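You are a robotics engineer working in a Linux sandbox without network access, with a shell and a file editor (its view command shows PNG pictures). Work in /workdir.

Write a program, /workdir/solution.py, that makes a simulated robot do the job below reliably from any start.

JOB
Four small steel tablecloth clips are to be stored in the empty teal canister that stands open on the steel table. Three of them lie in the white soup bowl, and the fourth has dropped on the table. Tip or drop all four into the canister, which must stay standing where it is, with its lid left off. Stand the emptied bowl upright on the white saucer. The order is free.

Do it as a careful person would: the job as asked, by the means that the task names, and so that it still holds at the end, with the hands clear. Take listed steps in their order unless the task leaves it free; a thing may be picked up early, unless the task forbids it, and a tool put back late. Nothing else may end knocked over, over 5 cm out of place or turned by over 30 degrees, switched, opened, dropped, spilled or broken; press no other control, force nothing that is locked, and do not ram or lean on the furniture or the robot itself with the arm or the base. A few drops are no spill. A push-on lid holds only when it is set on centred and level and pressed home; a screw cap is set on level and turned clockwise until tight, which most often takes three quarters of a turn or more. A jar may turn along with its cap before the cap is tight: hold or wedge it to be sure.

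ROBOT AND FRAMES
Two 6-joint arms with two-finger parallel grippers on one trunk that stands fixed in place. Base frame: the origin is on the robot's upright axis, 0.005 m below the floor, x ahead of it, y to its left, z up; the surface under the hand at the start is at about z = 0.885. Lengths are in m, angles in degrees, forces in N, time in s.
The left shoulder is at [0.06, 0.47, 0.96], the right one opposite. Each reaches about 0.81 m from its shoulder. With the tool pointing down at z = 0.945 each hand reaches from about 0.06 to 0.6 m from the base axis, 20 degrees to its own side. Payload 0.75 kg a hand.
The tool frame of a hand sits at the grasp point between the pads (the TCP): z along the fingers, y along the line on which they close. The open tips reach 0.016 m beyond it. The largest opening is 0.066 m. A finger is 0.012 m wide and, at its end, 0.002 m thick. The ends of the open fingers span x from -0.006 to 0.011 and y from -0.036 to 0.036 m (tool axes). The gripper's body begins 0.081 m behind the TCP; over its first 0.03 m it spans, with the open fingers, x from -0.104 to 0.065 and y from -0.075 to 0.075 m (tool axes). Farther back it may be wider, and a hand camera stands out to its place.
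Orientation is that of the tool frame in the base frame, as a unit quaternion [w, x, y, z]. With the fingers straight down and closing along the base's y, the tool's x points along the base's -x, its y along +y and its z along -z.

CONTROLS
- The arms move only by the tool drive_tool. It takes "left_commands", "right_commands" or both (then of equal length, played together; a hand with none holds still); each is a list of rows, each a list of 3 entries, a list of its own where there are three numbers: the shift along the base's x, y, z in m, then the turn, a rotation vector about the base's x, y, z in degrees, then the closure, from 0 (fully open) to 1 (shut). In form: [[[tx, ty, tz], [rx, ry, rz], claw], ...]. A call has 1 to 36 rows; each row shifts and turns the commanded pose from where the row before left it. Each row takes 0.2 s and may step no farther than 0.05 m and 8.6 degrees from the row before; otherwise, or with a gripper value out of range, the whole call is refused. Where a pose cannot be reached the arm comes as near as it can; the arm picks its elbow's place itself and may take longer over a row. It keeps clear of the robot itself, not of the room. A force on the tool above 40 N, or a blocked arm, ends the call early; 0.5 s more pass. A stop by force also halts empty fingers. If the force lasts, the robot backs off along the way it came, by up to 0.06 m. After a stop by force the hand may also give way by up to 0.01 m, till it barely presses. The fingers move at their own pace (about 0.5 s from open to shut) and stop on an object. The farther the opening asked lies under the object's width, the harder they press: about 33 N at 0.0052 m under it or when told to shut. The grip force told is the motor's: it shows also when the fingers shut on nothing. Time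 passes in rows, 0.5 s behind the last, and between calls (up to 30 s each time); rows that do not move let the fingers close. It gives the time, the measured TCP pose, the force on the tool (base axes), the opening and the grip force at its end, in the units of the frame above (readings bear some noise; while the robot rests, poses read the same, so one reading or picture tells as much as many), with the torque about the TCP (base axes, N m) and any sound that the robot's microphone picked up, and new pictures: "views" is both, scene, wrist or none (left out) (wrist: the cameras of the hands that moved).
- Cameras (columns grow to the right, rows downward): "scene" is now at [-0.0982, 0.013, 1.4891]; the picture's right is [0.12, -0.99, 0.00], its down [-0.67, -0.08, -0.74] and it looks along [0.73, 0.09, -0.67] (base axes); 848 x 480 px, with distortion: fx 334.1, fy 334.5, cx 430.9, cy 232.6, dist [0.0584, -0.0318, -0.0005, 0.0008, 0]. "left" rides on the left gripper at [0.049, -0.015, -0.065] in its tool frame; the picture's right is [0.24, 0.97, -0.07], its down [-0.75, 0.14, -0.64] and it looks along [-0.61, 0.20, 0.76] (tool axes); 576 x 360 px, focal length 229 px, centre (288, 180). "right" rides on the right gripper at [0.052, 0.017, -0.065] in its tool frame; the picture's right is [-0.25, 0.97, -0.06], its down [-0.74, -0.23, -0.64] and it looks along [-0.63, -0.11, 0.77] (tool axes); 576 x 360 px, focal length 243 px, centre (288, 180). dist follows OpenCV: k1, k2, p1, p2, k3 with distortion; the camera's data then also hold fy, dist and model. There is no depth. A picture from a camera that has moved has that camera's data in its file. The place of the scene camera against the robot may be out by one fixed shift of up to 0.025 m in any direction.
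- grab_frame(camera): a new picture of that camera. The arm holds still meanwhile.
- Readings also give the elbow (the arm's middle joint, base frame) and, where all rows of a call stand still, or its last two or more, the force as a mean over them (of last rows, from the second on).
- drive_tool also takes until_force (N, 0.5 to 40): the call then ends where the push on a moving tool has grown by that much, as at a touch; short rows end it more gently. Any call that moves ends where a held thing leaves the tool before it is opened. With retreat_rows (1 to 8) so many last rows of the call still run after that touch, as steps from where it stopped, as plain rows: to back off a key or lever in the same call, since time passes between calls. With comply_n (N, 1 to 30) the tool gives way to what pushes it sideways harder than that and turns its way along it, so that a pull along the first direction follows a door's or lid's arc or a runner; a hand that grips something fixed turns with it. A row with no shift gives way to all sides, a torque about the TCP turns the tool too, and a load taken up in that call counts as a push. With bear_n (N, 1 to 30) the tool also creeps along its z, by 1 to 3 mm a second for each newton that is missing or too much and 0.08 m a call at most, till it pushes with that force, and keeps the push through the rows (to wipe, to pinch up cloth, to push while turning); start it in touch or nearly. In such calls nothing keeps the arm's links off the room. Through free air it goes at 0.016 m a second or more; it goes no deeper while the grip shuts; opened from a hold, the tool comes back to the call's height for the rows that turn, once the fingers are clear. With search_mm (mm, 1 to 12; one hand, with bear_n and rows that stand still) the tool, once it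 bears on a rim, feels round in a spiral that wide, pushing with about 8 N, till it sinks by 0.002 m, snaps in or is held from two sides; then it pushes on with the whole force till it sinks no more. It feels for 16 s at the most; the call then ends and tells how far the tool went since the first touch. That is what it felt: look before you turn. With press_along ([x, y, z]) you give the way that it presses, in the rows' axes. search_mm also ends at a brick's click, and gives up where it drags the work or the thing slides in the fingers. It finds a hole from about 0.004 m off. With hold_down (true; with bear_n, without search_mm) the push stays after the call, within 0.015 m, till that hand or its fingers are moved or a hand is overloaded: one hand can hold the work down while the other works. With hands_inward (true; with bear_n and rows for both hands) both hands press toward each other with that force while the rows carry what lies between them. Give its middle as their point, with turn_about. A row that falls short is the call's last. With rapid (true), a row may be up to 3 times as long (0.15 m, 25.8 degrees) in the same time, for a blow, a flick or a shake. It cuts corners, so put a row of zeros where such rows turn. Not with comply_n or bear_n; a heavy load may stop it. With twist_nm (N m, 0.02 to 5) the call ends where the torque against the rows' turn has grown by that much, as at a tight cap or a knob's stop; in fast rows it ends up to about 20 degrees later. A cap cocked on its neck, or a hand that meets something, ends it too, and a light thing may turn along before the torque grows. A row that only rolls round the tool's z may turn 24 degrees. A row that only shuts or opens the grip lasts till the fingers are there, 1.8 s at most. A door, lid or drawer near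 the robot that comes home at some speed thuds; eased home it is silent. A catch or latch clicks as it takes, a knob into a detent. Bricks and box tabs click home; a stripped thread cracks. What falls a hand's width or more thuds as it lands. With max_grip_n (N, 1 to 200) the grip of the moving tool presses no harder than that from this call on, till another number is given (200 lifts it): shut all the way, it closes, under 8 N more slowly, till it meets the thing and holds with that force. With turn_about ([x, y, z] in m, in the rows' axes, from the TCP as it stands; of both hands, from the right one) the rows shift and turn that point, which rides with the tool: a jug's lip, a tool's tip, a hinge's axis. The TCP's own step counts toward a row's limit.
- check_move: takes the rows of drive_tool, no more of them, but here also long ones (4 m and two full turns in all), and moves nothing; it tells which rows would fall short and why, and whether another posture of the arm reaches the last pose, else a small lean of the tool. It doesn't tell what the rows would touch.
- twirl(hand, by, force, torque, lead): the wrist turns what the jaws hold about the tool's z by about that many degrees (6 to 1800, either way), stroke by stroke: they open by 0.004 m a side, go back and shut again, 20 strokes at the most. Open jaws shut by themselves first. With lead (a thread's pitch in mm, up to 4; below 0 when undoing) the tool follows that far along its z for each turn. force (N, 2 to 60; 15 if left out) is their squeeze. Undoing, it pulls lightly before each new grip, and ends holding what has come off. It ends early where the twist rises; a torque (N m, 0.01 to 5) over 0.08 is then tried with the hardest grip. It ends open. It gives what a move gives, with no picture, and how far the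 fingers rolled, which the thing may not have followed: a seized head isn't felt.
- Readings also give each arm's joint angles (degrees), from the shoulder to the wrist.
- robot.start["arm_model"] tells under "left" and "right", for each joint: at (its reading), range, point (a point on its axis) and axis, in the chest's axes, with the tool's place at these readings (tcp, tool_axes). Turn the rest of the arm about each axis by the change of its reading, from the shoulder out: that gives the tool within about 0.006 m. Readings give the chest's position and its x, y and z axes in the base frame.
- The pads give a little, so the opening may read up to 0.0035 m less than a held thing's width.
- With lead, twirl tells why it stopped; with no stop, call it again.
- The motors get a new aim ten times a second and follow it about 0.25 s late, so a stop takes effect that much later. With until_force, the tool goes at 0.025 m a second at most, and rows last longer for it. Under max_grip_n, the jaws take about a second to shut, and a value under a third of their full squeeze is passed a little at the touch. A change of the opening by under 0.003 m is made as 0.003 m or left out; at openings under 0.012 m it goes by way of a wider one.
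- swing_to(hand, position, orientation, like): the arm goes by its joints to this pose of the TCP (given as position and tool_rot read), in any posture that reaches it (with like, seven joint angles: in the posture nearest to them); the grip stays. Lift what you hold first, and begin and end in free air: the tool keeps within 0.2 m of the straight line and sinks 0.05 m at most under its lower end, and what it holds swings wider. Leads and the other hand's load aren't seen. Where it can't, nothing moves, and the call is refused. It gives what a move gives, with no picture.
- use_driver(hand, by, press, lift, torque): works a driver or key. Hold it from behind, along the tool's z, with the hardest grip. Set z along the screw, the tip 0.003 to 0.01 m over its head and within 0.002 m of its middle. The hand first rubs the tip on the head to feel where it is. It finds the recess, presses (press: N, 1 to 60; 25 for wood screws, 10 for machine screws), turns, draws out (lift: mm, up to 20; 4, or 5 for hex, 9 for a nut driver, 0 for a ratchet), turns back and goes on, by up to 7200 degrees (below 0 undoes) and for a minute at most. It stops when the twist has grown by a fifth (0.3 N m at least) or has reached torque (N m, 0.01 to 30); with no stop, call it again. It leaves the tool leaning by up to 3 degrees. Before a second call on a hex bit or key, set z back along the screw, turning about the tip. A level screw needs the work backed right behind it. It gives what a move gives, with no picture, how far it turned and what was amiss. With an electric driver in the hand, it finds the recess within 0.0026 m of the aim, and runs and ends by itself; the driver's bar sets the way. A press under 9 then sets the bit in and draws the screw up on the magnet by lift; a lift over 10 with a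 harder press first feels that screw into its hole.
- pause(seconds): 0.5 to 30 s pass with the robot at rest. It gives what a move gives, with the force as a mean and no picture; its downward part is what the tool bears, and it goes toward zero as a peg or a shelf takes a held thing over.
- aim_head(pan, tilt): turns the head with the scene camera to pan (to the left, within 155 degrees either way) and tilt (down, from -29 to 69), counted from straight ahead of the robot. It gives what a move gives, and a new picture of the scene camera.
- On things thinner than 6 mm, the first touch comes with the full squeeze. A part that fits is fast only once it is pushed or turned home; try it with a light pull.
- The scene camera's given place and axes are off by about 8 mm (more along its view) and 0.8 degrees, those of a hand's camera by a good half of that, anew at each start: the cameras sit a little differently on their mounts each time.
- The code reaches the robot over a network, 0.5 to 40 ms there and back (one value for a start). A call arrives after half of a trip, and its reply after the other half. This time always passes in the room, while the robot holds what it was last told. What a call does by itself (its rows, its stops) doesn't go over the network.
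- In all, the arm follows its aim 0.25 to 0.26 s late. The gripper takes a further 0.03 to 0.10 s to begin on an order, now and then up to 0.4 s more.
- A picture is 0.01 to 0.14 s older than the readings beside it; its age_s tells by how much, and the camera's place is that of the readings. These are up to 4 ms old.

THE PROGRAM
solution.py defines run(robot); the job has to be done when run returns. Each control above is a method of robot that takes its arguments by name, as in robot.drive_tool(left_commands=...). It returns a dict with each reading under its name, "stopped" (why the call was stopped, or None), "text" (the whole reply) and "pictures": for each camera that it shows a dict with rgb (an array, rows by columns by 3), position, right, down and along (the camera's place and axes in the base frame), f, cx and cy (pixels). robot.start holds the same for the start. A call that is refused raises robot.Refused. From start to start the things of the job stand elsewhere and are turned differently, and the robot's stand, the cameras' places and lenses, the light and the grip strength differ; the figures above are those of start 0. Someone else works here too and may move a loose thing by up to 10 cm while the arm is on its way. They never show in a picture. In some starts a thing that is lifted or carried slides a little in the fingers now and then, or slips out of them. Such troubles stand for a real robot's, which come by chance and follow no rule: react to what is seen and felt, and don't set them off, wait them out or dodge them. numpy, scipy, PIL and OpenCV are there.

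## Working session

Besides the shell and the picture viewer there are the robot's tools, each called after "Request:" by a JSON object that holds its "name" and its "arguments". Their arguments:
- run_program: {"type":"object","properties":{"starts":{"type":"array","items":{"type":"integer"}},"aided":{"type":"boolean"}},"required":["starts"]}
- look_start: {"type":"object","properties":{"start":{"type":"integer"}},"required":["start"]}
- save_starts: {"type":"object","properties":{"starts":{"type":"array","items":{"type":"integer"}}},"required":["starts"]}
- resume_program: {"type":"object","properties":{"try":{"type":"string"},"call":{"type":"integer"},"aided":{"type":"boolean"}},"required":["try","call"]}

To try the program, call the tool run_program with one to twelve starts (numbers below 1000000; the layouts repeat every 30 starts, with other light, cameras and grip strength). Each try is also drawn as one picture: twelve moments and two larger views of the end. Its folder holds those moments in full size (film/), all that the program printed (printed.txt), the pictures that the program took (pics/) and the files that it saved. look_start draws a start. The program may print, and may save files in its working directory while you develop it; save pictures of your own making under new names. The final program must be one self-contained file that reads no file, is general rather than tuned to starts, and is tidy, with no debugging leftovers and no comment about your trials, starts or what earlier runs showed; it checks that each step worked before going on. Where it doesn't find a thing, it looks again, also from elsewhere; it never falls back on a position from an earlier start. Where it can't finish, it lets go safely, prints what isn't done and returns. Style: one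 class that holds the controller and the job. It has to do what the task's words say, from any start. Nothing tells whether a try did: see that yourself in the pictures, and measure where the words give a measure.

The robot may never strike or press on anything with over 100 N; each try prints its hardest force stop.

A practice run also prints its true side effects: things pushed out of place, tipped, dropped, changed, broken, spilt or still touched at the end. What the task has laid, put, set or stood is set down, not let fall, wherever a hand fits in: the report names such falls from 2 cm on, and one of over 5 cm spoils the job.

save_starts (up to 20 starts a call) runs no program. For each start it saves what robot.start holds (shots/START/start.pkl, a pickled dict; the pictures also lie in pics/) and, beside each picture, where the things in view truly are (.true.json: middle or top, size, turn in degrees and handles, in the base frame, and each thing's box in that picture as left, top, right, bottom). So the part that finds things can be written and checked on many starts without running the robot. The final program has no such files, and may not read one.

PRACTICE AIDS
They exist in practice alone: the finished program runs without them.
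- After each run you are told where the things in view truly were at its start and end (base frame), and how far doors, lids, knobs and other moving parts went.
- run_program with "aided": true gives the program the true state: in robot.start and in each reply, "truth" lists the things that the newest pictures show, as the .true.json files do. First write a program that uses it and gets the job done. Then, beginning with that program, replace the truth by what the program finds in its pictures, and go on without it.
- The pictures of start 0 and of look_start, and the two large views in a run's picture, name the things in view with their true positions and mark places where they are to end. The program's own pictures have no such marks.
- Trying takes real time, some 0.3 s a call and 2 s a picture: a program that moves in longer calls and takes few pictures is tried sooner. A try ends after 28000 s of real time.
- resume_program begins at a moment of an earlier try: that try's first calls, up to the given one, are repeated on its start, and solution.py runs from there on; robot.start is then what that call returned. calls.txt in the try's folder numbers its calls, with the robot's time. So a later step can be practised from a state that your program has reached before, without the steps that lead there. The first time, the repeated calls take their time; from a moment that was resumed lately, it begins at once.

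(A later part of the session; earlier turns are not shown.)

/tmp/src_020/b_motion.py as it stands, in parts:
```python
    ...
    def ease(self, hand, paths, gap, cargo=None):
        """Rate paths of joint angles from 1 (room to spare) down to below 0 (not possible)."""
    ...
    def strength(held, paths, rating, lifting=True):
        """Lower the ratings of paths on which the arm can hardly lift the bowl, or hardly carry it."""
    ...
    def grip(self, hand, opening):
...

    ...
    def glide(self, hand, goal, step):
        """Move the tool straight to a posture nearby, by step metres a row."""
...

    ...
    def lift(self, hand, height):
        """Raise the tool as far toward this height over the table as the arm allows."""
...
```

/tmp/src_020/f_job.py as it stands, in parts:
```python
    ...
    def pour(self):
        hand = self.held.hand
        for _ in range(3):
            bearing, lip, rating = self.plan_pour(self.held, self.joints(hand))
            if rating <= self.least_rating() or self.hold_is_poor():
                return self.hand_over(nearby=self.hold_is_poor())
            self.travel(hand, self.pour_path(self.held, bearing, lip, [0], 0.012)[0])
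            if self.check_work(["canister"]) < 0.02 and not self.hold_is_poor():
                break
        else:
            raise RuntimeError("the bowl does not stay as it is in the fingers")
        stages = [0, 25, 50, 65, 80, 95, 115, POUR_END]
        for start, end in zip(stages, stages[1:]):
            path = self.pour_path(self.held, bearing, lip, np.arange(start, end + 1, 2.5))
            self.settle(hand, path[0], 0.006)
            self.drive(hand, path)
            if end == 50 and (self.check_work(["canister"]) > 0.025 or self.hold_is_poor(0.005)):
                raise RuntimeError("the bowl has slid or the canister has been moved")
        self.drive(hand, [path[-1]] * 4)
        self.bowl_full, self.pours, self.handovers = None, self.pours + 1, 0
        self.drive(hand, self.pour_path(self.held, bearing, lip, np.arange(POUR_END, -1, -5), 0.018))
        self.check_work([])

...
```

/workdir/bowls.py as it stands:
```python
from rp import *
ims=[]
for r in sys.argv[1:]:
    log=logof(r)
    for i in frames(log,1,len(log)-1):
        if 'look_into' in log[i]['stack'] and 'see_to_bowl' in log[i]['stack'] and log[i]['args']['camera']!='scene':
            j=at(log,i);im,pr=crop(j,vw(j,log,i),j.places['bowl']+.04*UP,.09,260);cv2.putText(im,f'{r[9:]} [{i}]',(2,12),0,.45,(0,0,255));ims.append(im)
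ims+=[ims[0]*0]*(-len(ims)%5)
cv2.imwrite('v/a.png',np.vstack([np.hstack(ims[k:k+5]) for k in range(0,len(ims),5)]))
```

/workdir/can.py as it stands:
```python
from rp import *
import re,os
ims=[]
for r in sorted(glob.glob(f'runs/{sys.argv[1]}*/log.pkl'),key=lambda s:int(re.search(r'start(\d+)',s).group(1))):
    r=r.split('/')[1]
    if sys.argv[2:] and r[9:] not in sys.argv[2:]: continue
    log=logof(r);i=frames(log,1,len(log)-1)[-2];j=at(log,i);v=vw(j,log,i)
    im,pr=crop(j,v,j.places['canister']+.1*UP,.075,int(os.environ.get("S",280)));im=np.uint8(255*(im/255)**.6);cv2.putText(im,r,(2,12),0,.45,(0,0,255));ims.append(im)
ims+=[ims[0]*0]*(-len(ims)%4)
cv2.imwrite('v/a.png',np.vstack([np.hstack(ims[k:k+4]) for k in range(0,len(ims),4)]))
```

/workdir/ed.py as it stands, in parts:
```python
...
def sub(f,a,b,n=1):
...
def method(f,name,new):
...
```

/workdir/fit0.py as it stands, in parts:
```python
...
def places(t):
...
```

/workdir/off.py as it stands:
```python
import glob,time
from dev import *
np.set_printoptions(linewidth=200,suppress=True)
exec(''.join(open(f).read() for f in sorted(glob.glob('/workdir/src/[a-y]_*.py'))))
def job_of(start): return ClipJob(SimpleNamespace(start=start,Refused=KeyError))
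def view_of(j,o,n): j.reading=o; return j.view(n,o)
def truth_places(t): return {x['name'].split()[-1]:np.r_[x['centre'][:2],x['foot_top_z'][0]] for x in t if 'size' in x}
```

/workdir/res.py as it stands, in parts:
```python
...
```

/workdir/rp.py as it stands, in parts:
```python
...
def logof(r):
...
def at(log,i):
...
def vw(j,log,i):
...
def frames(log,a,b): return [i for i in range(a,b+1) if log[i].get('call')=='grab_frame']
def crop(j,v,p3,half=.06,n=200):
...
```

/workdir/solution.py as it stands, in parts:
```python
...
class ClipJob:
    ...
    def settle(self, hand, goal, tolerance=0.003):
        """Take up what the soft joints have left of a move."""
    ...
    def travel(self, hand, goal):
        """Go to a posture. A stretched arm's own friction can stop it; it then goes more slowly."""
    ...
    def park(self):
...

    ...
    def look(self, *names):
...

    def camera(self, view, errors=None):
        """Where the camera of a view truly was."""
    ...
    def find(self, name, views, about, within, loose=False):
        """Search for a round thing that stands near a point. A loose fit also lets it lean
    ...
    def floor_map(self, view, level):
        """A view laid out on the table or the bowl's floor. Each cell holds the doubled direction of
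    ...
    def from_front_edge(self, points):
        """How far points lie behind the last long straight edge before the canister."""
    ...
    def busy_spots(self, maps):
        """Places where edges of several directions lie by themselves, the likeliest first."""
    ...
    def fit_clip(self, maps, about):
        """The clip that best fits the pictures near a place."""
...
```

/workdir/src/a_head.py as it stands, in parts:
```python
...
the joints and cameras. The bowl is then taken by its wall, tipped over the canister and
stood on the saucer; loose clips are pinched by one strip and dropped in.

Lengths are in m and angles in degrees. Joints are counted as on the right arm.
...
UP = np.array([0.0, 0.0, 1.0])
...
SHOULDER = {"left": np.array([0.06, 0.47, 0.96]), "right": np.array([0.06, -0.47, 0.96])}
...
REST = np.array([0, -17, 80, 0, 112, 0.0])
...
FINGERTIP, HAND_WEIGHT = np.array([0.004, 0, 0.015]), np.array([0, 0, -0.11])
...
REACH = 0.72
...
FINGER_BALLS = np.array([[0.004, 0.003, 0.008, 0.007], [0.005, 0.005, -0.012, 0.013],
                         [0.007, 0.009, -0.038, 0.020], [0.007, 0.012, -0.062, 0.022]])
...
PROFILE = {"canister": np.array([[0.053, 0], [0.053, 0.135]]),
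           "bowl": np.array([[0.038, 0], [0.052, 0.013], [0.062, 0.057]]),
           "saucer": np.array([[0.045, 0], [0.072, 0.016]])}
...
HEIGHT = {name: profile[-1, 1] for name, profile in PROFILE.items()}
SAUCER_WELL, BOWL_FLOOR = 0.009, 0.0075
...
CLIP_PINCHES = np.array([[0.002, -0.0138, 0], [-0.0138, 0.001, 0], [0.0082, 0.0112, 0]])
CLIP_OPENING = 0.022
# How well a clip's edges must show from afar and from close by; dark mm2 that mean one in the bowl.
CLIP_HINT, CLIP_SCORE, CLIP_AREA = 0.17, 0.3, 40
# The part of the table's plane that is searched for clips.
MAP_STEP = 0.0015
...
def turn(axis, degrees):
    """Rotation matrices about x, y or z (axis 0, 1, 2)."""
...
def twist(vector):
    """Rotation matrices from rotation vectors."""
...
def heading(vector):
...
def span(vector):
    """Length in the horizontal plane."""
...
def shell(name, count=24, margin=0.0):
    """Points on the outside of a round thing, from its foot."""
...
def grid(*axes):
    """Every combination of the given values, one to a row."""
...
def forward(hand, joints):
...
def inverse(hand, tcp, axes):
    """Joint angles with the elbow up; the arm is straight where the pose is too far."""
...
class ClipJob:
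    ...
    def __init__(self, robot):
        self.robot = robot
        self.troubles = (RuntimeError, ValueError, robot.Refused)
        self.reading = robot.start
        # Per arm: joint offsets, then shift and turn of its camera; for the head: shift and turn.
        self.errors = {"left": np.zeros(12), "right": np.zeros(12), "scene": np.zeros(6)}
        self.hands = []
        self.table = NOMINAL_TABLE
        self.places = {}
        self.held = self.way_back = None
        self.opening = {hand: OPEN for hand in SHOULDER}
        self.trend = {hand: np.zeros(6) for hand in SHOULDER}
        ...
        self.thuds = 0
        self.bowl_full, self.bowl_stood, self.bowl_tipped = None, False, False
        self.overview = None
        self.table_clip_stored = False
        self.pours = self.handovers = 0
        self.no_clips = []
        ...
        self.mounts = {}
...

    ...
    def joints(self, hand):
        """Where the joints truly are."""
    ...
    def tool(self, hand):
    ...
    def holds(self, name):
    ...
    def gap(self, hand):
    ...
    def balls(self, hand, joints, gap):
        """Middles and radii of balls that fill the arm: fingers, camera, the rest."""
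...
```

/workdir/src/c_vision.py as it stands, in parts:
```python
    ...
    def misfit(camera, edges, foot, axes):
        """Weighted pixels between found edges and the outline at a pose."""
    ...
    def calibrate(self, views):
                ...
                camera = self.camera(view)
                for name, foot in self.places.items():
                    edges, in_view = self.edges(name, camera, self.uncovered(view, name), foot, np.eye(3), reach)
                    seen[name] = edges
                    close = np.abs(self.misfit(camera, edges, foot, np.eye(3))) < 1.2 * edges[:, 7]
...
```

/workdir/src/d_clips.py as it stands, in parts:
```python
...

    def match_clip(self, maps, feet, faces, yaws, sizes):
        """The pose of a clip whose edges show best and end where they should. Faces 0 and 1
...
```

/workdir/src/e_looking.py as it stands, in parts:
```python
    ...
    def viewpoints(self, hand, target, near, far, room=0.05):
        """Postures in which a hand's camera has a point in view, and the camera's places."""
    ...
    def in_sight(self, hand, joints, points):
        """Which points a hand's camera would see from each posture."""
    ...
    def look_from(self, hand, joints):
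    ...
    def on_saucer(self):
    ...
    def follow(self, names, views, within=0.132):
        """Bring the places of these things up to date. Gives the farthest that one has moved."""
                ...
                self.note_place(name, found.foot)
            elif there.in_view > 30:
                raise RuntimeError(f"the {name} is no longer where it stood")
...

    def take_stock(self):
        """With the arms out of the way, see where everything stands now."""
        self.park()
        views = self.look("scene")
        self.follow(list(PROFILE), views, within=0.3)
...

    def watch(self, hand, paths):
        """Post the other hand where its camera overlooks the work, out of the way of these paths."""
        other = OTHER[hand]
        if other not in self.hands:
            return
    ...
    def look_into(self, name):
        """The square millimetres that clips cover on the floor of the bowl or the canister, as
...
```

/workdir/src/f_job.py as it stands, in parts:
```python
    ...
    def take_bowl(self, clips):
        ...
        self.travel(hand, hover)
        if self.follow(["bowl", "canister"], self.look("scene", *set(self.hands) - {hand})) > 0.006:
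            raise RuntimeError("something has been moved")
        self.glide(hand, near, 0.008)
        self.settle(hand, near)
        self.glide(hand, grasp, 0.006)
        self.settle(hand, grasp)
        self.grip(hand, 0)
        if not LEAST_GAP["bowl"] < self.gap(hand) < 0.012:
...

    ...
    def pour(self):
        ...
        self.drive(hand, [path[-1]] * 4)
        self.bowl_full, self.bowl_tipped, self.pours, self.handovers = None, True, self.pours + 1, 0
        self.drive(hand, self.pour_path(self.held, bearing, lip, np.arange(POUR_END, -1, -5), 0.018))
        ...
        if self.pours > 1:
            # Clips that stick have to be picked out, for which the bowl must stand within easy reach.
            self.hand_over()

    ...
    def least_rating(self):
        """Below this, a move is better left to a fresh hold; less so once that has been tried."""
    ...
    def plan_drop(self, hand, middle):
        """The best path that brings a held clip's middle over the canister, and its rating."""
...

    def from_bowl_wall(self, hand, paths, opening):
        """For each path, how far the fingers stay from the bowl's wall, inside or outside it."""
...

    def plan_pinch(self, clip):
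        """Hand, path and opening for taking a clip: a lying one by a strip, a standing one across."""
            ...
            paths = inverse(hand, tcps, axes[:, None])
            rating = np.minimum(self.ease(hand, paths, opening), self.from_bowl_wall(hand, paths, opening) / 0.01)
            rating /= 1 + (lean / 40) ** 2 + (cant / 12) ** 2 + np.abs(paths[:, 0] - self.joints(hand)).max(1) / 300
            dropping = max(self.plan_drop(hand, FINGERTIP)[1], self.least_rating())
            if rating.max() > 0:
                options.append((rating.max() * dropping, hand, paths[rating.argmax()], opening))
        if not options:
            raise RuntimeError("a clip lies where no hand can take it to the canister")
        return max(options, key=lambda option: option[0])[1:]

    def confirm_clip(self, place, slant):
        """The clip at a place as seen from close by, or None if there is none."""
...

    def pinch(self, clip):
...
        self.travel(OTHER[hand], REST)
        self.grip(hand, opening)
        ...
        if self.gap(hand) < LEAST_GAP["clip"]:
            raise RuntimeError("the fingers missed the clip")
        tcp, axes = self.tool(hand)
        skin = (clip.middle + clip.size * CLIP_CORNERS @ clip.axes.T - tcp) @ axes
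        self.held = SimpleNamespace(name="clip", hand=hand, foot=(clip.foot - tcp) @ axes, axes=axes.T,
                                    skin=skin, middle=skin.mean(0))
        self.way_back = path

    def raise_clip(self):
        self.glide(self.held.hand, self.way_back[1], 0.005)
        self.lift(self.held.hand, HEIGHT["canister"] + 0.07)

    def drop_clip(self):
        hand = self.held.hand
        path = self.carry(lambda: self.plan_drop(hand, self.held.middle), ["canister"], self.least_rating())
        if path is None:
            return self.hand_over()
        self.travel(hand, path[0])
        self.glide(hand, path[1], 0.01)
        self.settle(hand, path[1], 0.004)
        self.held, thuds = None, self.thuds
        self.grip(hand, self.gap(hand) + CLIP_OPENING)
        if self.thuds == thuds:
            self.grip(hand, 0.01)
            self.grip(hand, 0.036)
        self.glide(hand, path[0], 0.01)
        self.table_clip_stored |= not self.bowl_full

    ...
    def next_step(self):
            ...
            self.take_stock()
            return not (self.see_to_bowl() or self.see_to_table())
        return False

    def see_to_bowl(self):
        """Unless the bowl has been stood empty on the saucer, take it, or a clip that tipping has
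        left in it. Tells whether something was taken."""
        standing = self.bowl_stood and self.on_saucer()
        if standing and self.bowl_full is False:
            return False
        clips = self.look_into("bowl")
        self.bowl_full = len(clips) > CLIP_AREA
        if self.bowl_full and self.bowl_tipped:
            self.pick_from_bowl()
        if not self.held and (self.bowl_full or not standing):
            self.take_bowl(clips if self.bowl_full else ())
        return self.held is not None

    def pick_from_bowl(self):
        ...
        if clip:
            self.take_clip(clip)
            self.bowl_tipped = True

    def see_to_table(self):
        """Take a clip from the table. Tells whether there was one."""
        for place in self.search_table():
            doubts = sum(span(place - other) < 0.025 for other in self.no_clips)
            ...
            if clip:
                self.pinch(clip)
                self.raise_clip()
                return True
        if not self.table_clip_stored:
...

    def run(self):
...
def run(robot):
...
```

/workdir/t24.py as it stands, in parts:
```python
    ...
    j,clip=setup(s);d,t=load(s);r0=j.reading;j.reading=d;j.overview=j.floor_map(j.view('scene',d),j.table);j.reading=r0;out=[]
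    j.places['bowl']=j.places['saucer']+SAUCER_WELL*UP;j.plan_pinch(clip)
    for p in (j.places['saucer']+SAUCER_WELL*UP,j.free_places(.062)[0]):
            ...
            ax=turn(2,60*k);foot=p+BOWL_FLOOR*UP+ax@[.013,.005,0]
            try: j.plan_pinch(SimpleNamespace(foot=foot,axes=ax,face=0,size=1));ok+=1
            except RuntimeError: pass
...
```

```bash
cd /workdir && python3 - <<'E'
from ed import *
method('f_job.py','raise_clip','')
method('f_job.py','pick_from_bowl','')
sub('f_job.py','''                self.pinch(clip)
                self.raise_clip()
''','''                self.take_clip(clip)
''')
sub('f_job.py','self.table_clip_stored |= not self.bowl_full','self.table_clip_stored = True')
sub('a_head.py','CLIP_OPENING = 0.022\n','''CLIP_OPENING = 0.022
# A clip that has wedged in the bowl is rolled up by this angle, pressed down so far meanwhile.
PRY_ANGLE, PRY_DEPTH = 20, 0.008
''')
method('f_job.py','from_bowl_wall','''    def pinch_ease(self, hand, paths, gap):
        """Like ease, but the fingers also keep off the bowl's wall, from inside or outside."""
        count = 2 * len(FINGER_BALLS)
        middles, radii = self.balls(hand, paths, gap)
        apart = cdist(middles[..., :count, :].reshape(-1, 3), self.places["bowl"] + shell("bowl", 36)).min(1)
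        room = (apart.reshape(len(paths), -1, count) - radii[:count]).min((1, 2))
        return np.minimum(self.ease(hand, paths, gap), room / 0.01)

    @staticmethod
    def prying(hand, joints, clip):
        """Two postures that roll a clip up about its pinched strip: pressing down, then let up."""
        tcp, axes = forward(hand, joints[..., None, :])
        tip = tcp + axes @ FINGERTIP
        axes = twist(turn(2, heading(clip.foot - tip)) @ [0, -PRY_ANGLE, 0]) @ axes
        return inverse(hand, tip + np.outer([-PRY_DEPTH, PRY_DEPTH], UP) - axes @ FINGERTIP, axes)
''')
sub('f_job.py','def plan_pinch(self, clip):','def plan_pinch(self, clip, wedged):')
sub('f_job.py','''            rating = np.minimum(self.ease(hand, paths, opening), self.from_bowl_wall(hand, paths, opening) / 0.01)
            rating /= 1 + (lean / 40) ** 2 + (cant / 12) ** 2 + np.abs(paths[:, 0] - self.joints(hand)).max(1) / 300
            dropping = max(self.plan_drop(hand, FINGERTIP)[1], self.least_rating())
            if rating.max() > 0:
                options.append((rating.max() * dropping, hand, paths[rating.argmax()], opening))
        if not options:
            raise RuntimeError("a clip lies where no hand can take it to the canister")
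''','''            rating = self.pinch_ease(hand, paths, opening)
            if wedged:
                rating = np.minimum(rating, self.pinch_ease(hand, self.prying(hand, paths[:, -1], clip), opening / 2))
            else:
                rating *= max(self.plan_drop(hand, FINGERTIP)[1], self.least_rating())
            rating /= 1 + (lean / 40) ** 2 + (cant / 12) ** 2 + np.abs(paths[:, 0] - self.joints(hand)).max(1) / 300
            if rating.max() > 0:
                options.append((rating.max(), hand, paths[rating.argmax()], opening))
        if not options:
            raise RuntimeError("a clip lies where no hand can pinch it")
''')
sub('f_job.py','''    def pinch(self, clip):
        hand, path, opening = self.plan_pinch(clip)
''','''    def pinch(self, clip, wedged):
        """Close the fingers on a clip. Gives the hand and the path by which it came."""
        hand, path, opening = self.plan_pinch(clip, wedged)
''')
sub('f_job.py','''            raise RuntimeError("the fingers missed the clip")
''','''            raise RuntimeError("the fingers missed the clip")
        return hand, path

    def loosen_clips(self):
        """Pry up a clip that tipping has left in the bowl; lifted, it might take the bowl along."""
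        self.bowl_tipped = False
        clip = self.confirm_clip(self.places["bowl"] + BOWL_FLOOR * UP, slant=14)
        if clip:
            hand, path = self.pinch(clip, wedged=True)
            pressed, raised = self.prying(hand, path[2], clip)
            self.glide(hand, pressed, 0.0015)
            self.glide(hand, raised, 0.003)
            self.grip(hand, self.gap(hand) + CLIP_OPENING / 2)
            for posture in (path[1], path[0]):
                self.glide(hand, posture, 0.005)
            self.take_stock()

    def take_clip(self, clip):
        hand, path = self.pinch(clip, wedged=False)
''')
sub('f_job.py','''        self.way_back = path
''','''        self.way_back = path
        self.glide(hand, path[1], 0.005)
        self.lift(hand, HEIGHT["canister"] + 0.07)
''')
method('f_job.py','see_to_bowl','''    def see_to_bowl(self):
        """Take the bowl unless it has been stood empty on the saucer. Tells whether it was taken."""
        if self.bowl_full is False and self.bowl_stood and self.on_saucer():
            return False
        clips = self.look_into("bowl")
        self.bowl_full = len(clips) > CLIP_AREA
        if self.bowl_full and self.bowl_tipped:
            self.loosen_clips()
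        if self.bowl_full or not (self.bowl_stood and self.on_saucer()):
            self.take_bowl(clips if self.bowl_full else ())
        return self.holds("bowl")
''')
sub('f_job.py','# Clips that stick have to be picked out, for which the bowl must stand within easy reach.','# Clips that still stick have to be loosened, with the bowl within easy reach.')
sub('z_dev.py','pick_from_bowl','loosen_clips take_clip')
E
sed -i 's/j.plan_pinch(clip)/j.plan_pinch(clip,False)/; s/size=1));ok/size=1),True);ok/' t24.py; python3 t24.py
python3 res.py 020_start101 90 <<'E'
job.bowl_stood=job.bowl_tipped=True
job.run()
E
python3 -c "import solution"
```

```text
0 [ 0.62 -0.17] 0 [0.39 0.04] 6 | 1 [ 0.68 -0.24] 0 [ 0.34 -0.01] 6 | 2 [ 0.67 -0.14] 0 [0.38 0.02] 6
3 [ 0.65 -0.16] 0 [0.4  0.09] 6 | 4 [0.51 0.07] 4 [ 0.29 -0.05] 6 | 5 [0.63 0.17] 0 [0.31 0.01] 6
6 [ 0.63 -0.25] 3 [0.33 0.01] 6 | 7 [ 0.64 -0.12] 0 [ 0.31 -0.14] 6 | 8 [ 0.64 -0.17] 0 [0.34 0.14] 6
9 [0.72 0.25] 0 [0.35 0.1 ] 6 | 10 [ 0.66 -0.13] 0 [ 0.35 -0.07] 6 | 11 [ 0.66 -0.18] 0 [0.31 0.08] 6
12 [0.64 0.17] 0 [0.34 0.02] 6 | 13 [ 0.64 -0.09] 0 [0.32 0.15] 6 | 14 [ 0.63 -0.17] 0 [0.45 0.1 ] 6
15 [ 0.7  -0.18] 0 [ 0.38 -0.17] 6 | 16 [0.73 0.37] 0 [ 0.47 -0.27] 6 | 17 [0.64 0.12] 0 [ 0.39 -0.04] 6
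18 [ 0.7  -0.17] 0 [ 0.39 -0.17] 6 | 19 [ 0.57 -0.1 ] 1 [ 0.27 -0.15] 6 | 20 [ 0.64 -0.1 ] 0 [ 0.28 -0.05] 6
21 [ 0.6  -0.09] 0 [ 0.27 -0.14] 6 | 22 [ 0.68 -0.16] 0 [0.37 0.1 ] 6 | 23 [ 0.64 -0.1 ] 0 [ 0.33 -0.07] 6
24 [ 0.7  -0.18] 0 [0.35 0.1 ] 6 | 25 [0.52 0.03] 2 [0.31 0.22] 6 | 26 [ 0.68 -0.18] 0 [ 0.33 -0.14] 6
27 [ 0.65 -0.23] 1 [0.33 0.07] 6 | 28 [0.62 0.08] 0 [ 0.35 -0.07] 6 | 29 [0.6  0.04] 0 [ 0.32 -0.14] 6
```

```bash
cd /workdir && python3 - <<'E'
from ed import *
sub('f_job.py','self.bowl_full, self.bowl_tipped, self.pours, self.handovers = None, True, self.pours + 1, 0','self.bowl_full, self.pours, self.handovers = None, self.pours + 1, 0')
sub('f_job.py','''with the bowl within easy reach.
''','''with the bowl within easy reach.
            self.prying_due = True
''')
sub('f_job.py','self.bowl_tipped','self.prying_due',0)
sub('a_head.py','''        self.bowl_full, self.bowl_stood, self.bowl_tipped = None, False, False
        self.overview = None
        self.table_clip_stored = False
''','''        self.overview = self.bowl_full = None
        self.bowl_stood = self.prying_due = self.table_clip_stored = False
''')
sub('z_dev.py','bowl_tipped','prying_due')
E
python3 res.py 020_start101 90 <<'E'
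job.bowl_stood=True
job.run()
E
python3 -c "import solution"
```

```text
(no output)
```

Request:
{"name": "resume_program", "arguments": {"try": "020_start101", "call": 90}}

```text
start 101: the program ran to its end; ended at 656 s after 258 calls; force stops 1, the hardest at 40 N; side effects: none; picture: runs/026_start101/film.png
truly, at the start (base frame, m): tablecloth clip middle [0.504, -0.278, 0.89], turned -94.0 degrees; canister middle [0.392, -0.068, 0.943], turned 155.0 degrees; tablecloth clip middle [0.498, -0.256, 0.902], turned -54.0 degrees; tablecloth clip middle [0.5, -0.248, 0.89], turned 21.0 degrees; tablecloth clip middle [0.451, 0.083, 0.882], turned -91.0 degrees; soup bowl middle [0.491, -0.266, 0.905], turned -86.0 degrees; saucer middle [0.659, -0.178, 0.884], turned -2.0 degrees; stained napkin middle [0.451, 0.412, 0.877], its own corners [[0.218, 0.499, 0.877], [0.358, 0.182, 0.877], [0.683, 0.323, 0.877], [0.542, 0.647, 0.878]], 99% lying open
truly, at the end (base frame, m): canister middle [0.392, -0.068, 0.943], turned 155.0 degrees; tablecloth clip middle [0.417, -0.065, 0.899], turned 157.0 degrees; soup bowl middle [0.658, -0.175, 0.914], turned -143.0 degrees; saucer middle [0.659, -0.178, 0.884], turned -2.0 degrees; stained napkin middle [0.451, 0.412, 0.877], its own corners [[0.218, 0.499, 0.877], [0.358, 0.182, 0.877], [0.683, 0.323, 0.877], [0.542, 0.647, 0.878]], 99% lying open; napkin middle [0.517, -0.555, 0.876], its own corners [[0.333, -0.365, 0.878], [0.331, -0.729, 0.877], [0.691, -0.738, 0.877], [0.694, -0.374, 0.877]], 100% lying open
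Trying again: stopped in row 8 (right hand): the force on the tool passed its limit at 40 N (the readings are from after the stop); the commanded pose is now the measured one
Trying again: the bowl slipped out of the fingers
The bowl stands empty on the saucer, and no clip is to be seen on the table.
```

```bash
cd /workdir && grep  "\] > \|look_into\| X drive\|thud" runs/026_start101/trace.txt | cut -c1-50 | tr '\n' ' '; echo; sed -n '/> loosen/,/> take_bowl/p' runs/026_start101/trace.txt | grep -v "fit \|follow" | cut -c1-130 | head -40; grep -B4 "stopped in row 8" runs/026_start101/trace.txt | head -6 | cut -c1-130; python3 aud.py 026; python3 bowls.py 026_start101; cp v/a.png v/b.png; S=260 python3 can.py 026; python3 -c "
import cv2;a=cv2.imread('v/a.png');b=cv2.imread('v/b.png');b[-260:,-260:]=a[:,:260];cv2.imwrite('v/a.png',b)"
```

```text
[5]    look_into arr(1208, 3) 0.2s [5] > take_bowl [19] > pour [39] > hand_over [59]    look_into arr(764, 3) 0.2s [59] > loosen_clips [59] > confirm_clip [63] > pinch [79] > take_bowl [92] > pour [112] > hand_over [130]    look_into arr(20, 3) 0.2s [130] > take_bowl [137]   X drive RuntimeError('stopped in row 8 (ri [137] > let_go [146]    look_into arr(24, 3) 0.2s [146] > take_bowl [162] > stand_bowl [162] > hand_over [163]   X drive RuntimeError('the bowl slipped out [163] > let_go [172]    look_into arr(13, 3) 0.2s [172] > take_bowl [185] > stand_bowl [204]    look_into [] 0.2s [214] > confirm_clip [218] > take_clip [218] > pinch [229] > drop_clip [234]    ! None ['heard: thud'] [249] > confirm_clip [258]    look_into arr(760, 3) 0.2s 
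[59] > loosen_clips
[59] > confirm_clip
[60]     drive travel left err [0.4 1.3 1.2] [ 0.2 -0.4  0.5 -0.1 -0.2  0.4] h 0.136 gap 0.0659 F 30
[62]     drive travel left err [-0.  -2.  -1.4] [-0.3  0.4 -0.4  0.3  0.1 -0.3] h 0.155 gap 0.0659 F 18
[63]    clip <foot=[0.312, 0.108, 0.883] face=0.0000 yaw=39.0000 score=0.3500>
[63] > pinch
[63]    plan_pinch [left,arr(3, 6),0.0220] 0.0s
[64]    grip ('left', 0.022) 0.0222 0.0
[65]     drive travel left err [ 0.8 -0.8 -0.1] [ 0.   0.5 -0.8  0.1  0.8 -0.4] h 0.101 gap 0.0222 F 21
[68]     drive glide left err [-0.5  0.4  3.5] [-0.  -0.6  0.3  0.  -0.1  0.1] h 0.051 gap 0.0222 F 8
[69]     drive settle left err [-0.2  0.8 -0.9] [ 0.1 -0.1  0.4 -0.1 -0.3  0.2] h 0.047 gap 0.0222 F 7
[70]     drive glide left err [ 0.8 -0.4 -0.1] [ 0.2  0.3 -0.4 -0.3  0.4  0.5] h 0.026 gap 0.0222 F 7
[71]    grip ('left', 0) 0.0043 32.7
[72]     drive glide left err [-1.  -0.9  9.3] [-0.2 -1.1 -0.1  0.2  0.4  0.4] h 0.027 gap 0.0047 F 22
[73]     drive glide left err [-0.8 -0.9 -5.6] [-0.   0.4  0.4 -0.2 -0.7  0. ] h 0.028 gap 0.0035 F 21
[74]    grip ('left', 0.014499999999999999) 0.0144 0.0
[75]     drive glide left err [ 1.6  2.9 -8.6] [ 0.4  1.3 -0.3  0.   0.7 -0. ] h 0.039 gap 0.0144 F 18
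[76]     drive glide left err [-0.6  1.4  1.5] [ 0.  -0.5  0.4  0.1 -0.1 -0.1] h 0.102 gap 0.0144 F 10
[76]    grip ('right', 0.066) 0.0659 0.0
[77]     drive travel left err [-0.6 -0.5  1.9] [-0.4 -0.1 -0.3  0.4  0.2 -0.3] h 0.328 gap 0.0144 F 7
[78]    grip ('left', 0.066) 0.0659 0.1
[79] > take_bowl
[135]    fit bowl [scene,left] <foot=[0.344, -0.22, 0.876] in_view=156 support=0.9487>
[135]    fit canister [scene,left] <foot=[0.393, -0.064, 0.876] in_view=200 support=0.9700>
[135]    follow 0.0004 0.0s
[136]     drive glide right err [-1.5 -1.5 -0.2] [-0.3 -0.2  0.4  0.3  0.1 -0.4] h 0.080 gap 0.03 F 7
[137]    ! stopped in row 8 (right hand): the force on the tool passed its limit at 40 N (the readings are from after the stop); t
[137]   X drive RuntimeError('stopped in row 8 (right hand): the force on the tool passed its limit at 40 N (the readings are from
026_start101
```

View /workdir/v/a.png

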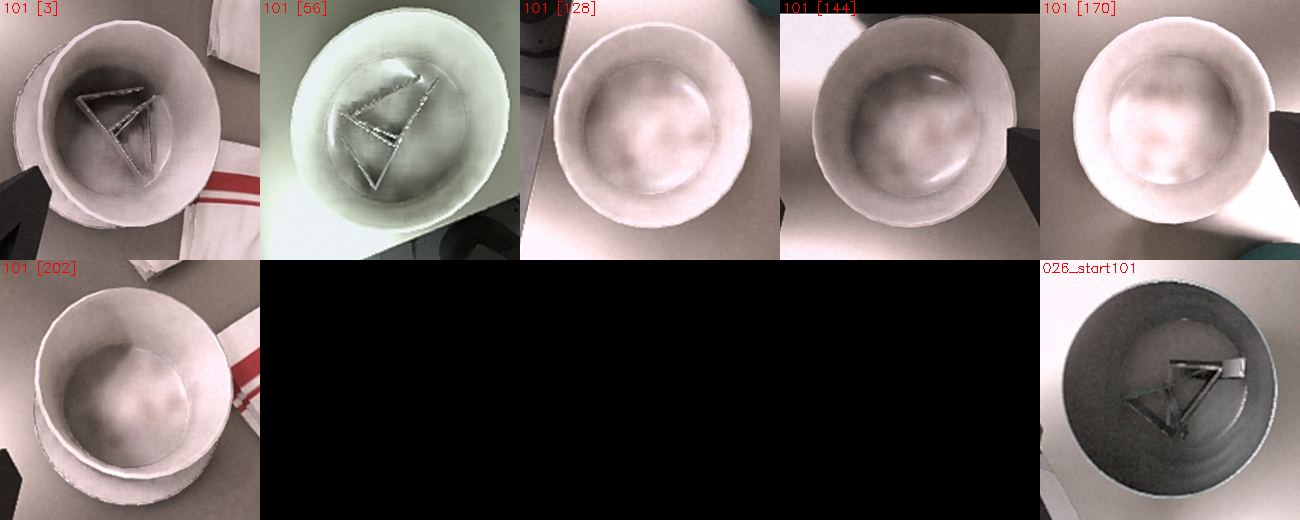

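```bash
cd /workdir && sed -n '/^\[130\] > take_bowl/,/^\[164\]/p' runs/026_start101/trace.txt | grep -v "follow\|canister\|saucer\|, 0.066)\|  X " | cut -c1-130; python3 - <<'E'
from rp import *
log=logof('026_start101');ims=[]
i=frames(log,1,len(log)-1)[-2];j=at(log,i);v=vw(j,log,i);im,_=crop(j,v,j.places['canister']+.02*UP,.06,420);ims.append(np.uint8(np.clip((im.astype(float)-10)*5,0,255)))
for i in (134,135):
    j=at(log,i);ims.append(crop(j,vw(j,log,i),j.places['bowl']+.06*UP,.16,420)[0])
cv2.imwrite('v/a.png',np.hstack(ims))
for i in (133,136,137,138):
    j=at(log,i);t,a=j.tool('right');print(i,(t-j.places['bowl']).round(3),a[:,2].round(2),j.joints('right').round(),log[i]['right_ft_force'],log[i]['right_wrist_torque'])
E
```

```text
[130] > take_bowl
[130]    plan_bowl [<hand=right foot=[0.02, 0.041, 0.055]>,[arr(3, 6),arr(3, 6)]] 0.1s
[131]     drive travel left err [-1.7  0.2  1.7] [-0.2 -0.2 -0.   0.1 -0.  -0.4] h 0.422 gap 0.0659 F 23
[132]    grip ('right', 0.03) 0.03 0.0
[133]     drive travel right err [ 3.5  2.6 -0.7] [ 0.4  0.9 -1.  -0.5  0.1  0.6] h 0.111 gap 0.03 F 7
[135]    fit bowl [scene,left] <foot=[0.344, -0.22, 0.876] in_view=156 support=0.9487>
[136]     drive glide right err [-1.5 -1.5 -0.2] [-0.3 -0.2  0.4  0.3  0.1 -0.4] h 0.080 gap 0.03 F 7
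[137]    ! stopped in row 8 (right hand): the force on the tool passed its limit at 40 N (the readings are from after the stop); t
[137] > let_go
[138]     drive lift right err [1.5 0.3 6.4] [ 0.  -0.4 -0.7 -0.2  0.4  0.1] h 0.131 gap 0.03 F 9
[139]     drive travel right err [0.6 0.9 0.4] [ 0.4  0.  -0.1 -0.3 -0.1  0.5] h 0.326 gap 0.03 F 9
[141]     drive travel left err [-1.7  1.4  2.3] [ 0.4 -0.2 -0.3 -0.1  0.4  0.5] h 0.328 gap 0.0659 F 8
[142]    fit bowl [scene] <foot=[0.342, -0.19, 0.876] in_view=78 support=0.0385>
[142]    fit bowl [scene] <foot=[0.443, -0.203, 0.875] in_view=78 support=1.0000>
[143]     drive travel right err [ 0.4 -0.9 -2.8] [-0.   0.   0.4 -0.2 -0.3 -0.3] h 0.173 gap 0.0659 F 19
[145]    fit bowl [right,scene] <foot=[0.443, -0.203, 0.875] in_view=100 support=0.9500>
[146]     drive travel right err [-0.3 -1.3 -0.1] [-0.4  0.  -0.   0.1  0.1 -0.3] h 0.326 gap 0.0659 F 10
[146]    look_into arr(24, 3) 0.2s
[146] > take_bowl
[146]    plan_bowl [<hand=right foot=[0.02, 0.041, 0.055]>,[arr(3, 6),arr(3, 6)]] 0.1s
[147]     drive travel left err [0.2 1.1 0.3] [ 0.3 -0.  -0.  -0.7  0.3  0.6] h 0.327 gap 0.0659 F 18
[148]    grip ('right', 0.03) 0.03 0.0
[149]     drive travel right err [-1.1 -1.3  0.8] [-0.1 -0.3  0.4  0.1 -0.   0. ] h 0.112 gap 0.03 F 8
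[151]    fit bowl [scene,left] <foot=[0.442, -0.203, 0.876] in_view=126 support=0.9127>
[152]     drive glide right err [0.8 3.4 1.1] [ 0.4  0.4 -0.8 -0.3  0.4  0.4] h 0.081 gap 0.03 F 8
[153]     drive settle right err [-0.1  1.2 -3.5] [ 0.1  0.5 -0.   0.  -0.1  0.2] h 0.076 gap 0.03 F 14
[154]     drive settle right err [-0.4 -2.1  0.5] [-0.3 -0.3  0.5  0.1 -0.2 -0.5] h 0.080 gap 0.03 F 20
[155]     drive glide right err [0.3 0.3 3.4] [-0.  -0.4  0.1  0.1 -0.1  0. ] h 0.047 gap 0.03 F 7
[156]     drive settle right err [0.  0.2 0.1] [-0.  -0.   0.1  0.1 -0.1 -0.2] h 0.044 gap 0.03 F 6
[157]    grip ('right', 0) 0.0062 33.0
[158]     drive glide right err [ 0.3  0.5 -2.1] [ 0.1  0.4 -0.3 -0.2  0.2 -0.2] h 0.067 gap 0.0062 F 13
[159]     drive glide right err [ 1.9 -2.8  4. ] [-0.3 -0.4 -0.2 -0.4 -0.   0.2] h 0.123 gap 0.0051 F 16
[162]    check_hold 0.0920 0.8s
[162] > stand_bowl
[162]    hold_is_poor True 0.0s
[162] > hand_over
[163]    ! stopped in row 1 (right hand): the held thing left the tool; the commanded pose is now the measured one []
[163] > let_go
[164]    grip ('right', 0.02) 0.0199 0.1
133 [ 0.049 -0.064  0.111] [-0.01  0.43 -0.9 ] [ 16.   1. 107.  27.  67. -43.] [2.5, -0.9, 6.8] [-0.15, 0.4, 0.2]
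136 [ 0.044 -0.053  0.08 ] [-0.01  0.44 -0.9 ] [ 18.   3. 111.  29.  61. -44.] [2.4, 0.0, 6.3] [-0.14, 0.36, 0.18]
137 [ 0.054 -0.034  0.075] [ 0.06  0.48 -0.88] [ 20.   4. 112.  32.  54. -46.] [-0.6, -0.4, 1.3] [-0.1, -0.38, -0.11]
138 [ 0.056 -0.033  0.131] [ 0.07  0.48 -0.87] [ 20.  -0. 105.  28.  63. -40.] [-0.9, 1.4, -9.2] [0.18, -0.37, -0.14]
```

View /workdir/v/a.png

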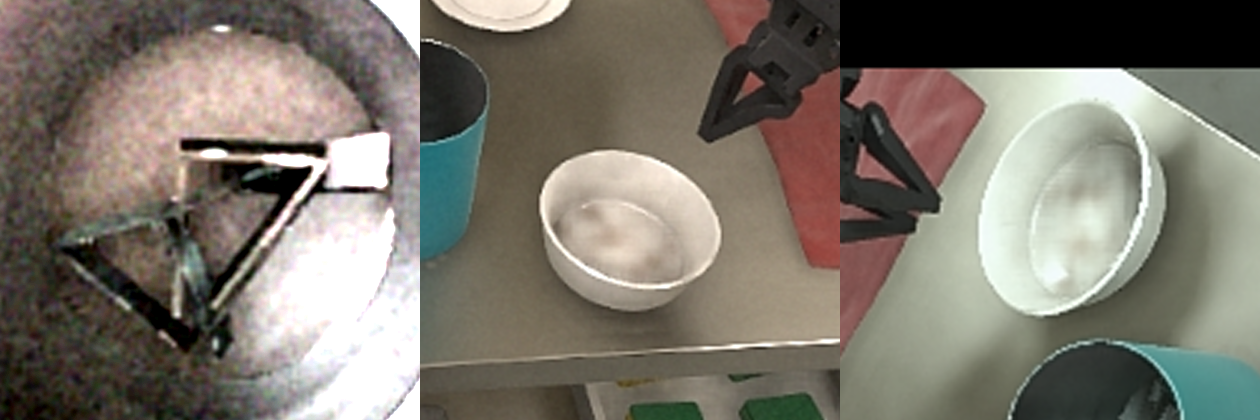

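```bash
cd /workdir && grep -H "   fit " runs/019*/trace.txt runs/02[0-6]*/trace.txt | grep -v 021_ | awk -F'support=' '{split($2,a,">"); if (a[1]<0.78) print}' | sed 's/runs.//; s/.trace.txt//; s/  */ /g' | cut -c1-140 | head -40; grep -h "   fit " runs/019*/trace.txt runs/02[0-6]*/trace.txt | wc -l
```

```text
019_start72:[60] fit bowl [scene] <foot=[0.439, 0.088, 0.885] in_view=70 support=0.3429>
019_start86:[148] fit bowl [scene] <foot=[0.686, -0.176, 0.894] in_view=78 support=0.7692>
019_start86:[152] fit bowl [right,scene] <foot=[0.685, -0.179, 0.894] in_view=44 support=0.7727>
019_start86:[188] fit bowl [scene] <foot=[0.686, -0.176, 0.894] in_view=78 support=0.7692>
019_start87:[94] fit bowl [right,scene] <foot=[0.655, -0.225, 0.881] in_view=93 support=0.7312>
019_start87:[94] fit bowl [right,scene] <foot=[0.655, -0.225, 0.881] in_view=93 support=0.7312>
020_start94:[124] fit saucer [scene] <foot=[0.509, 0.074, 0.879] in_view=17 support=0.7727>
020_start94:[162] fit saucer [scene] <foot=[0.509, 0.074, 0.879] in_view=17 support=0.7727>
020_start97:[90] fit saucer [scene] <foot=[0.637, -0.124, 0.873] in_view=14 support=0.6364>
020_start97:[93] fit bowl [right,scene] <foot=[0.639, -0.121, 0.88] in_view=64 support=0.7656>
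020_start97:[134] fit saucer [scene] <foot=[0.638, -0.124, 0.873] in_view=13 support=0.5909>
023_start101:[10] fit bowl [scene,left] <foot=[0.327, 0.096, 0.877] in_view=100 support=0.6900>
023_start101:[10] fit bowl [scene,left] <foot=[0.327, 0.096, 0.877] in_view=100 support=0.6900>
026_start101:[142] fit bowl [scene] <foot=[0.342, -0.19, 0.876] in_view=78 support=0.0385>
715
```

```bash
cd /workdir && python3 - <<'E'
from ed import *
sub('a_head.py','CLIP_AREA = 0.17, 0.3, 40','CLIP_AREA = 0.17, 0.3, 70')
sub('f_job.py','''        if self.follow(["bowl", "canister"], self.look("scene", *set(self.hands) - {hand})) > 0.006:
            raise RuntimeError("something has been moved")
        self.glide(hand, near, 0.008)
        self.settle(hand, near)
        self.glide(hand, grasp, 0.006)
        self.settle(hand, grasp)
''','''        for posture, tolerance in ((near, 0.006), (grasp, 0.01)):
            if self.follow(["bowl", "canister"], self.look("scene", *set(self.hands) - {hand})) > tolerance:
                raise RuntimeError("something has been moved")
            self.glide(hand, posture, 0.006)
            self.settle(hand, posture)
''')
sub('f_job.py','''        self.held, thuds = None, self.thuds
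''','''        if self.follow(["canister"], self.look("scene")) > 0.012:
            raise RuntimeError("the canister has been moved")
        self.held, thuds = None, self.thuds
''')
sub('f_job.py','''        if self.thuds == thuds:
''','''        if self.thuds == thuds:
            # Nothing was heard to land, so the clip may hang on a finger.
''')
sub('e_looking.py','            elif there.in_view > 30:','            elif there.in_view > 30 and there.support < 0.45:')
method('e_looking.py','take_stock','''    def take_stock(self):
        """With the arms out of the way, see where everything stands now. The hands' cameras help
        to look for what the head's does not find."""
        self.park()
        views = self.look("scene")
        try:
            self.follow(list(PROFILE), views, within=0.3)
        except RuntimeError:
            self.follow(list(PROFILE), self.table_views(self.camera(views[0]).position), within=0.3)
        self.overview = self.floor_map(views[0], self.table)
''')
method('e_looking.py','search_table','''    def table_views(self, head):
        """The hands' views of the table, above all of what the canister hides from the head."""
        canister, views = self.places["canister"], []
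        points = grid(np.arange(0.2, 0.75, 0.04), canister[1] + np.arange(-0.44, 0.45, 0.04), [self.table])
        behind = span(points + (head - points) * 0.1 / (head[2] - self.table) - canister) < 0.1
        need = (1 + 3 * behind) / (1 + (span(points - canister) / 0.3) ** 4)
        for hand in self.hands:
            joints, eyes = self.viewpoints(hand, canister + [0.05, 0, 0], 0.3, 0.55, room=0.07)
            if not len(joints):
                continue
            rays = eyes[:, None] - points
            sight = self.in_sight(hand, joints, points) * (span(rays) < 1.5 * rays[..., 2])
            sight = sight / (1 + (np.linalg.norm(rays, axis=-1) / 0.45) ** 2)
            for _ in range(2):
                best = np.argmax(sight @ need * (1 - np.abs(joints - self.joints(hand)).max(1) / 600))
                views.append(self.look_from(hand, joints[best]))
                need = need * (1 - sight[best]) ** 2
                sight[np.linalg.norm(eyes - eyes[best], axis=1) < 0.1] *= 0.3
            self.travel(hand, REST)
        return views

    def search_table(self):
        """Where clips seem to lie on the table, the clearest first, from views of all three cameras."""
        maps = [self.overview] + [self.floor_map(view, self.table) for view in self.table_views(self.overview.eye)]
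        spots = self.busy_spots(maps)
        in_reach = np.min([span(spots - shoulder) for shoulder in SHOULDER.values()], 0) < REACH
        spots = spots[in_reach & (span(spots - self.places["canister"]) < 0.55) & (self.from_front_edge(spots) > 0)]
        clips = sorted((self.fit_clip(maps, spot) for spot in spots[:12]), key=lambda clip: -clip.score)
        return [clip.foot for clip in clips if clip.score > CLIP_HINT]
''')
E
./build.sh final; awk 'length>118{print FILENAME":"FNR": "length": "$0}' src/[a-y]*.py; python3 -m pyflakes solution.py 2>&1 | head; python3 - <<'E'
import re,ast
s=open('/workdir/solution.py').read();t=ast.parse(s)
names={n.name for n in ast.walk(t) if isinstance(n,ast.FunctionDef)}|{n.id for n in ast.walk(t) if isinstance(n,ast.Name) and n.id.isupper()}|{n.attr for n in ast.walk(t) if isinstance(n,ast.Attribute) and isinstance(n.ctx,ast.Store)}
print('once:',[n for n in names if len(re.findall(r'\b'+n+r'\b',s))<2])
for f in ast.walk(t):
    if isinstance(f,ast.FunctionDef):
        st={n.id for n in ast.walk(f) if isinstance(n,ast.Name) and isinstance(n.ctx,ast.Store)}|{a.arg for a in f.args.args}
        ld={n.id for n in ast.walk(f) if isinstance(n,ast.Name) and isinstance(n.ctx,ast.Load)}
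        if st-ld-{'_'}: print(f.name,st-ld-{'_'})
E
```

```text
1502 solution.py
src/b_motion.py:16: 122:             if name == "canister" or (name == "bowl" and not self.holds("bowl") and not (reaching and cargo is not None)):
src/c_vision.py:158: 119:                 return np.concatenate([self.misfit(camera, edges, *pose) / scale for camera, edges, _, scale in found])
src/d_clips.py:31: 119:         offset, slope = lines[np.argmax((strength > 0.45) * (lines[:, 0] + 0.02 * strength))] * (strength.max() > 0.45)
src/f_job.py:242: 125:         rating = self.ease(hand, paths, CLIP_OPENING) / (1 + (lean / 50) ** 2 * (1 + np.abs(roll) / 45) + np.abs(roll) / 900)
python3.13: No module named pyflakes
once: ['__init__']
match_clip {'self'}
```

```bash
cd /workdir && python3 - <<'E'
from ed import *
sub('b_motion.py','''        for name, foot in self.places.items():
            if name == "canister" or (name == "bowl" and not self.holds("bowl") and not (reaching and cargo is not None)):
''','''        bowl_in_way = not self.holds("bowl") and not (reaching and cargo is not None)
        for name, foot in self.places.items():
            if name == "canister" or (name == "bowl" and bowl_in_way):
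''')
sub('c_vision.py','''                return np.concatenate([self.misfit(camera, edges, *pose) / scale for camera, edges, _, scale in found])''','''                return np.concatenate([self.misfit(camera, edges, *pose) / scale
                                       for camera, edges, _, scale in found])''')
sub('d_clips.py','''        offset, slope = lines[np.argmax((strength > 0.45) * (lines[:, 0] + 0.02 * strength))] * (strength.max() > 0.45)
''','''        strong = strength > 0.45
        offset, slope = lines[np.argmax(strong * (lines[:, 0] + 0.02 * strength))] if strong.any() else (0, 0)
''')
sub('d_clips.py','    def match_clip(self, maps,','    @staticmethod\n    def match_clip(maps,')
sub('f_job.py','''        rating = self.ease(hand, paths, CLIP_OPENING) / (1 + (lean / 50) ** 2 * (1 + np.abs(roll) / 45) + np.abs(roll) / 900)
''','''        rating = self.ease(hand, paths, CLIP_OPENING)
        rating /= 1 + (lean / 50) ** 2 * (1 + np.abs(roll) / 45) + np.abs(roll) / 900
''')
sub('a_head.py','''stood on the saucer; loose clips are pinched by one strip and dropped in.
''','''stood on the saucer. Clips that wedge in it are pried loose and tipped again; those on the
table are pinched by one strip and dropped in.
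''')
E
./build.sh && python3 -c "import solution" && python3 t14.py 0 | wc -l
```

```text
1563 solution.py
6
```

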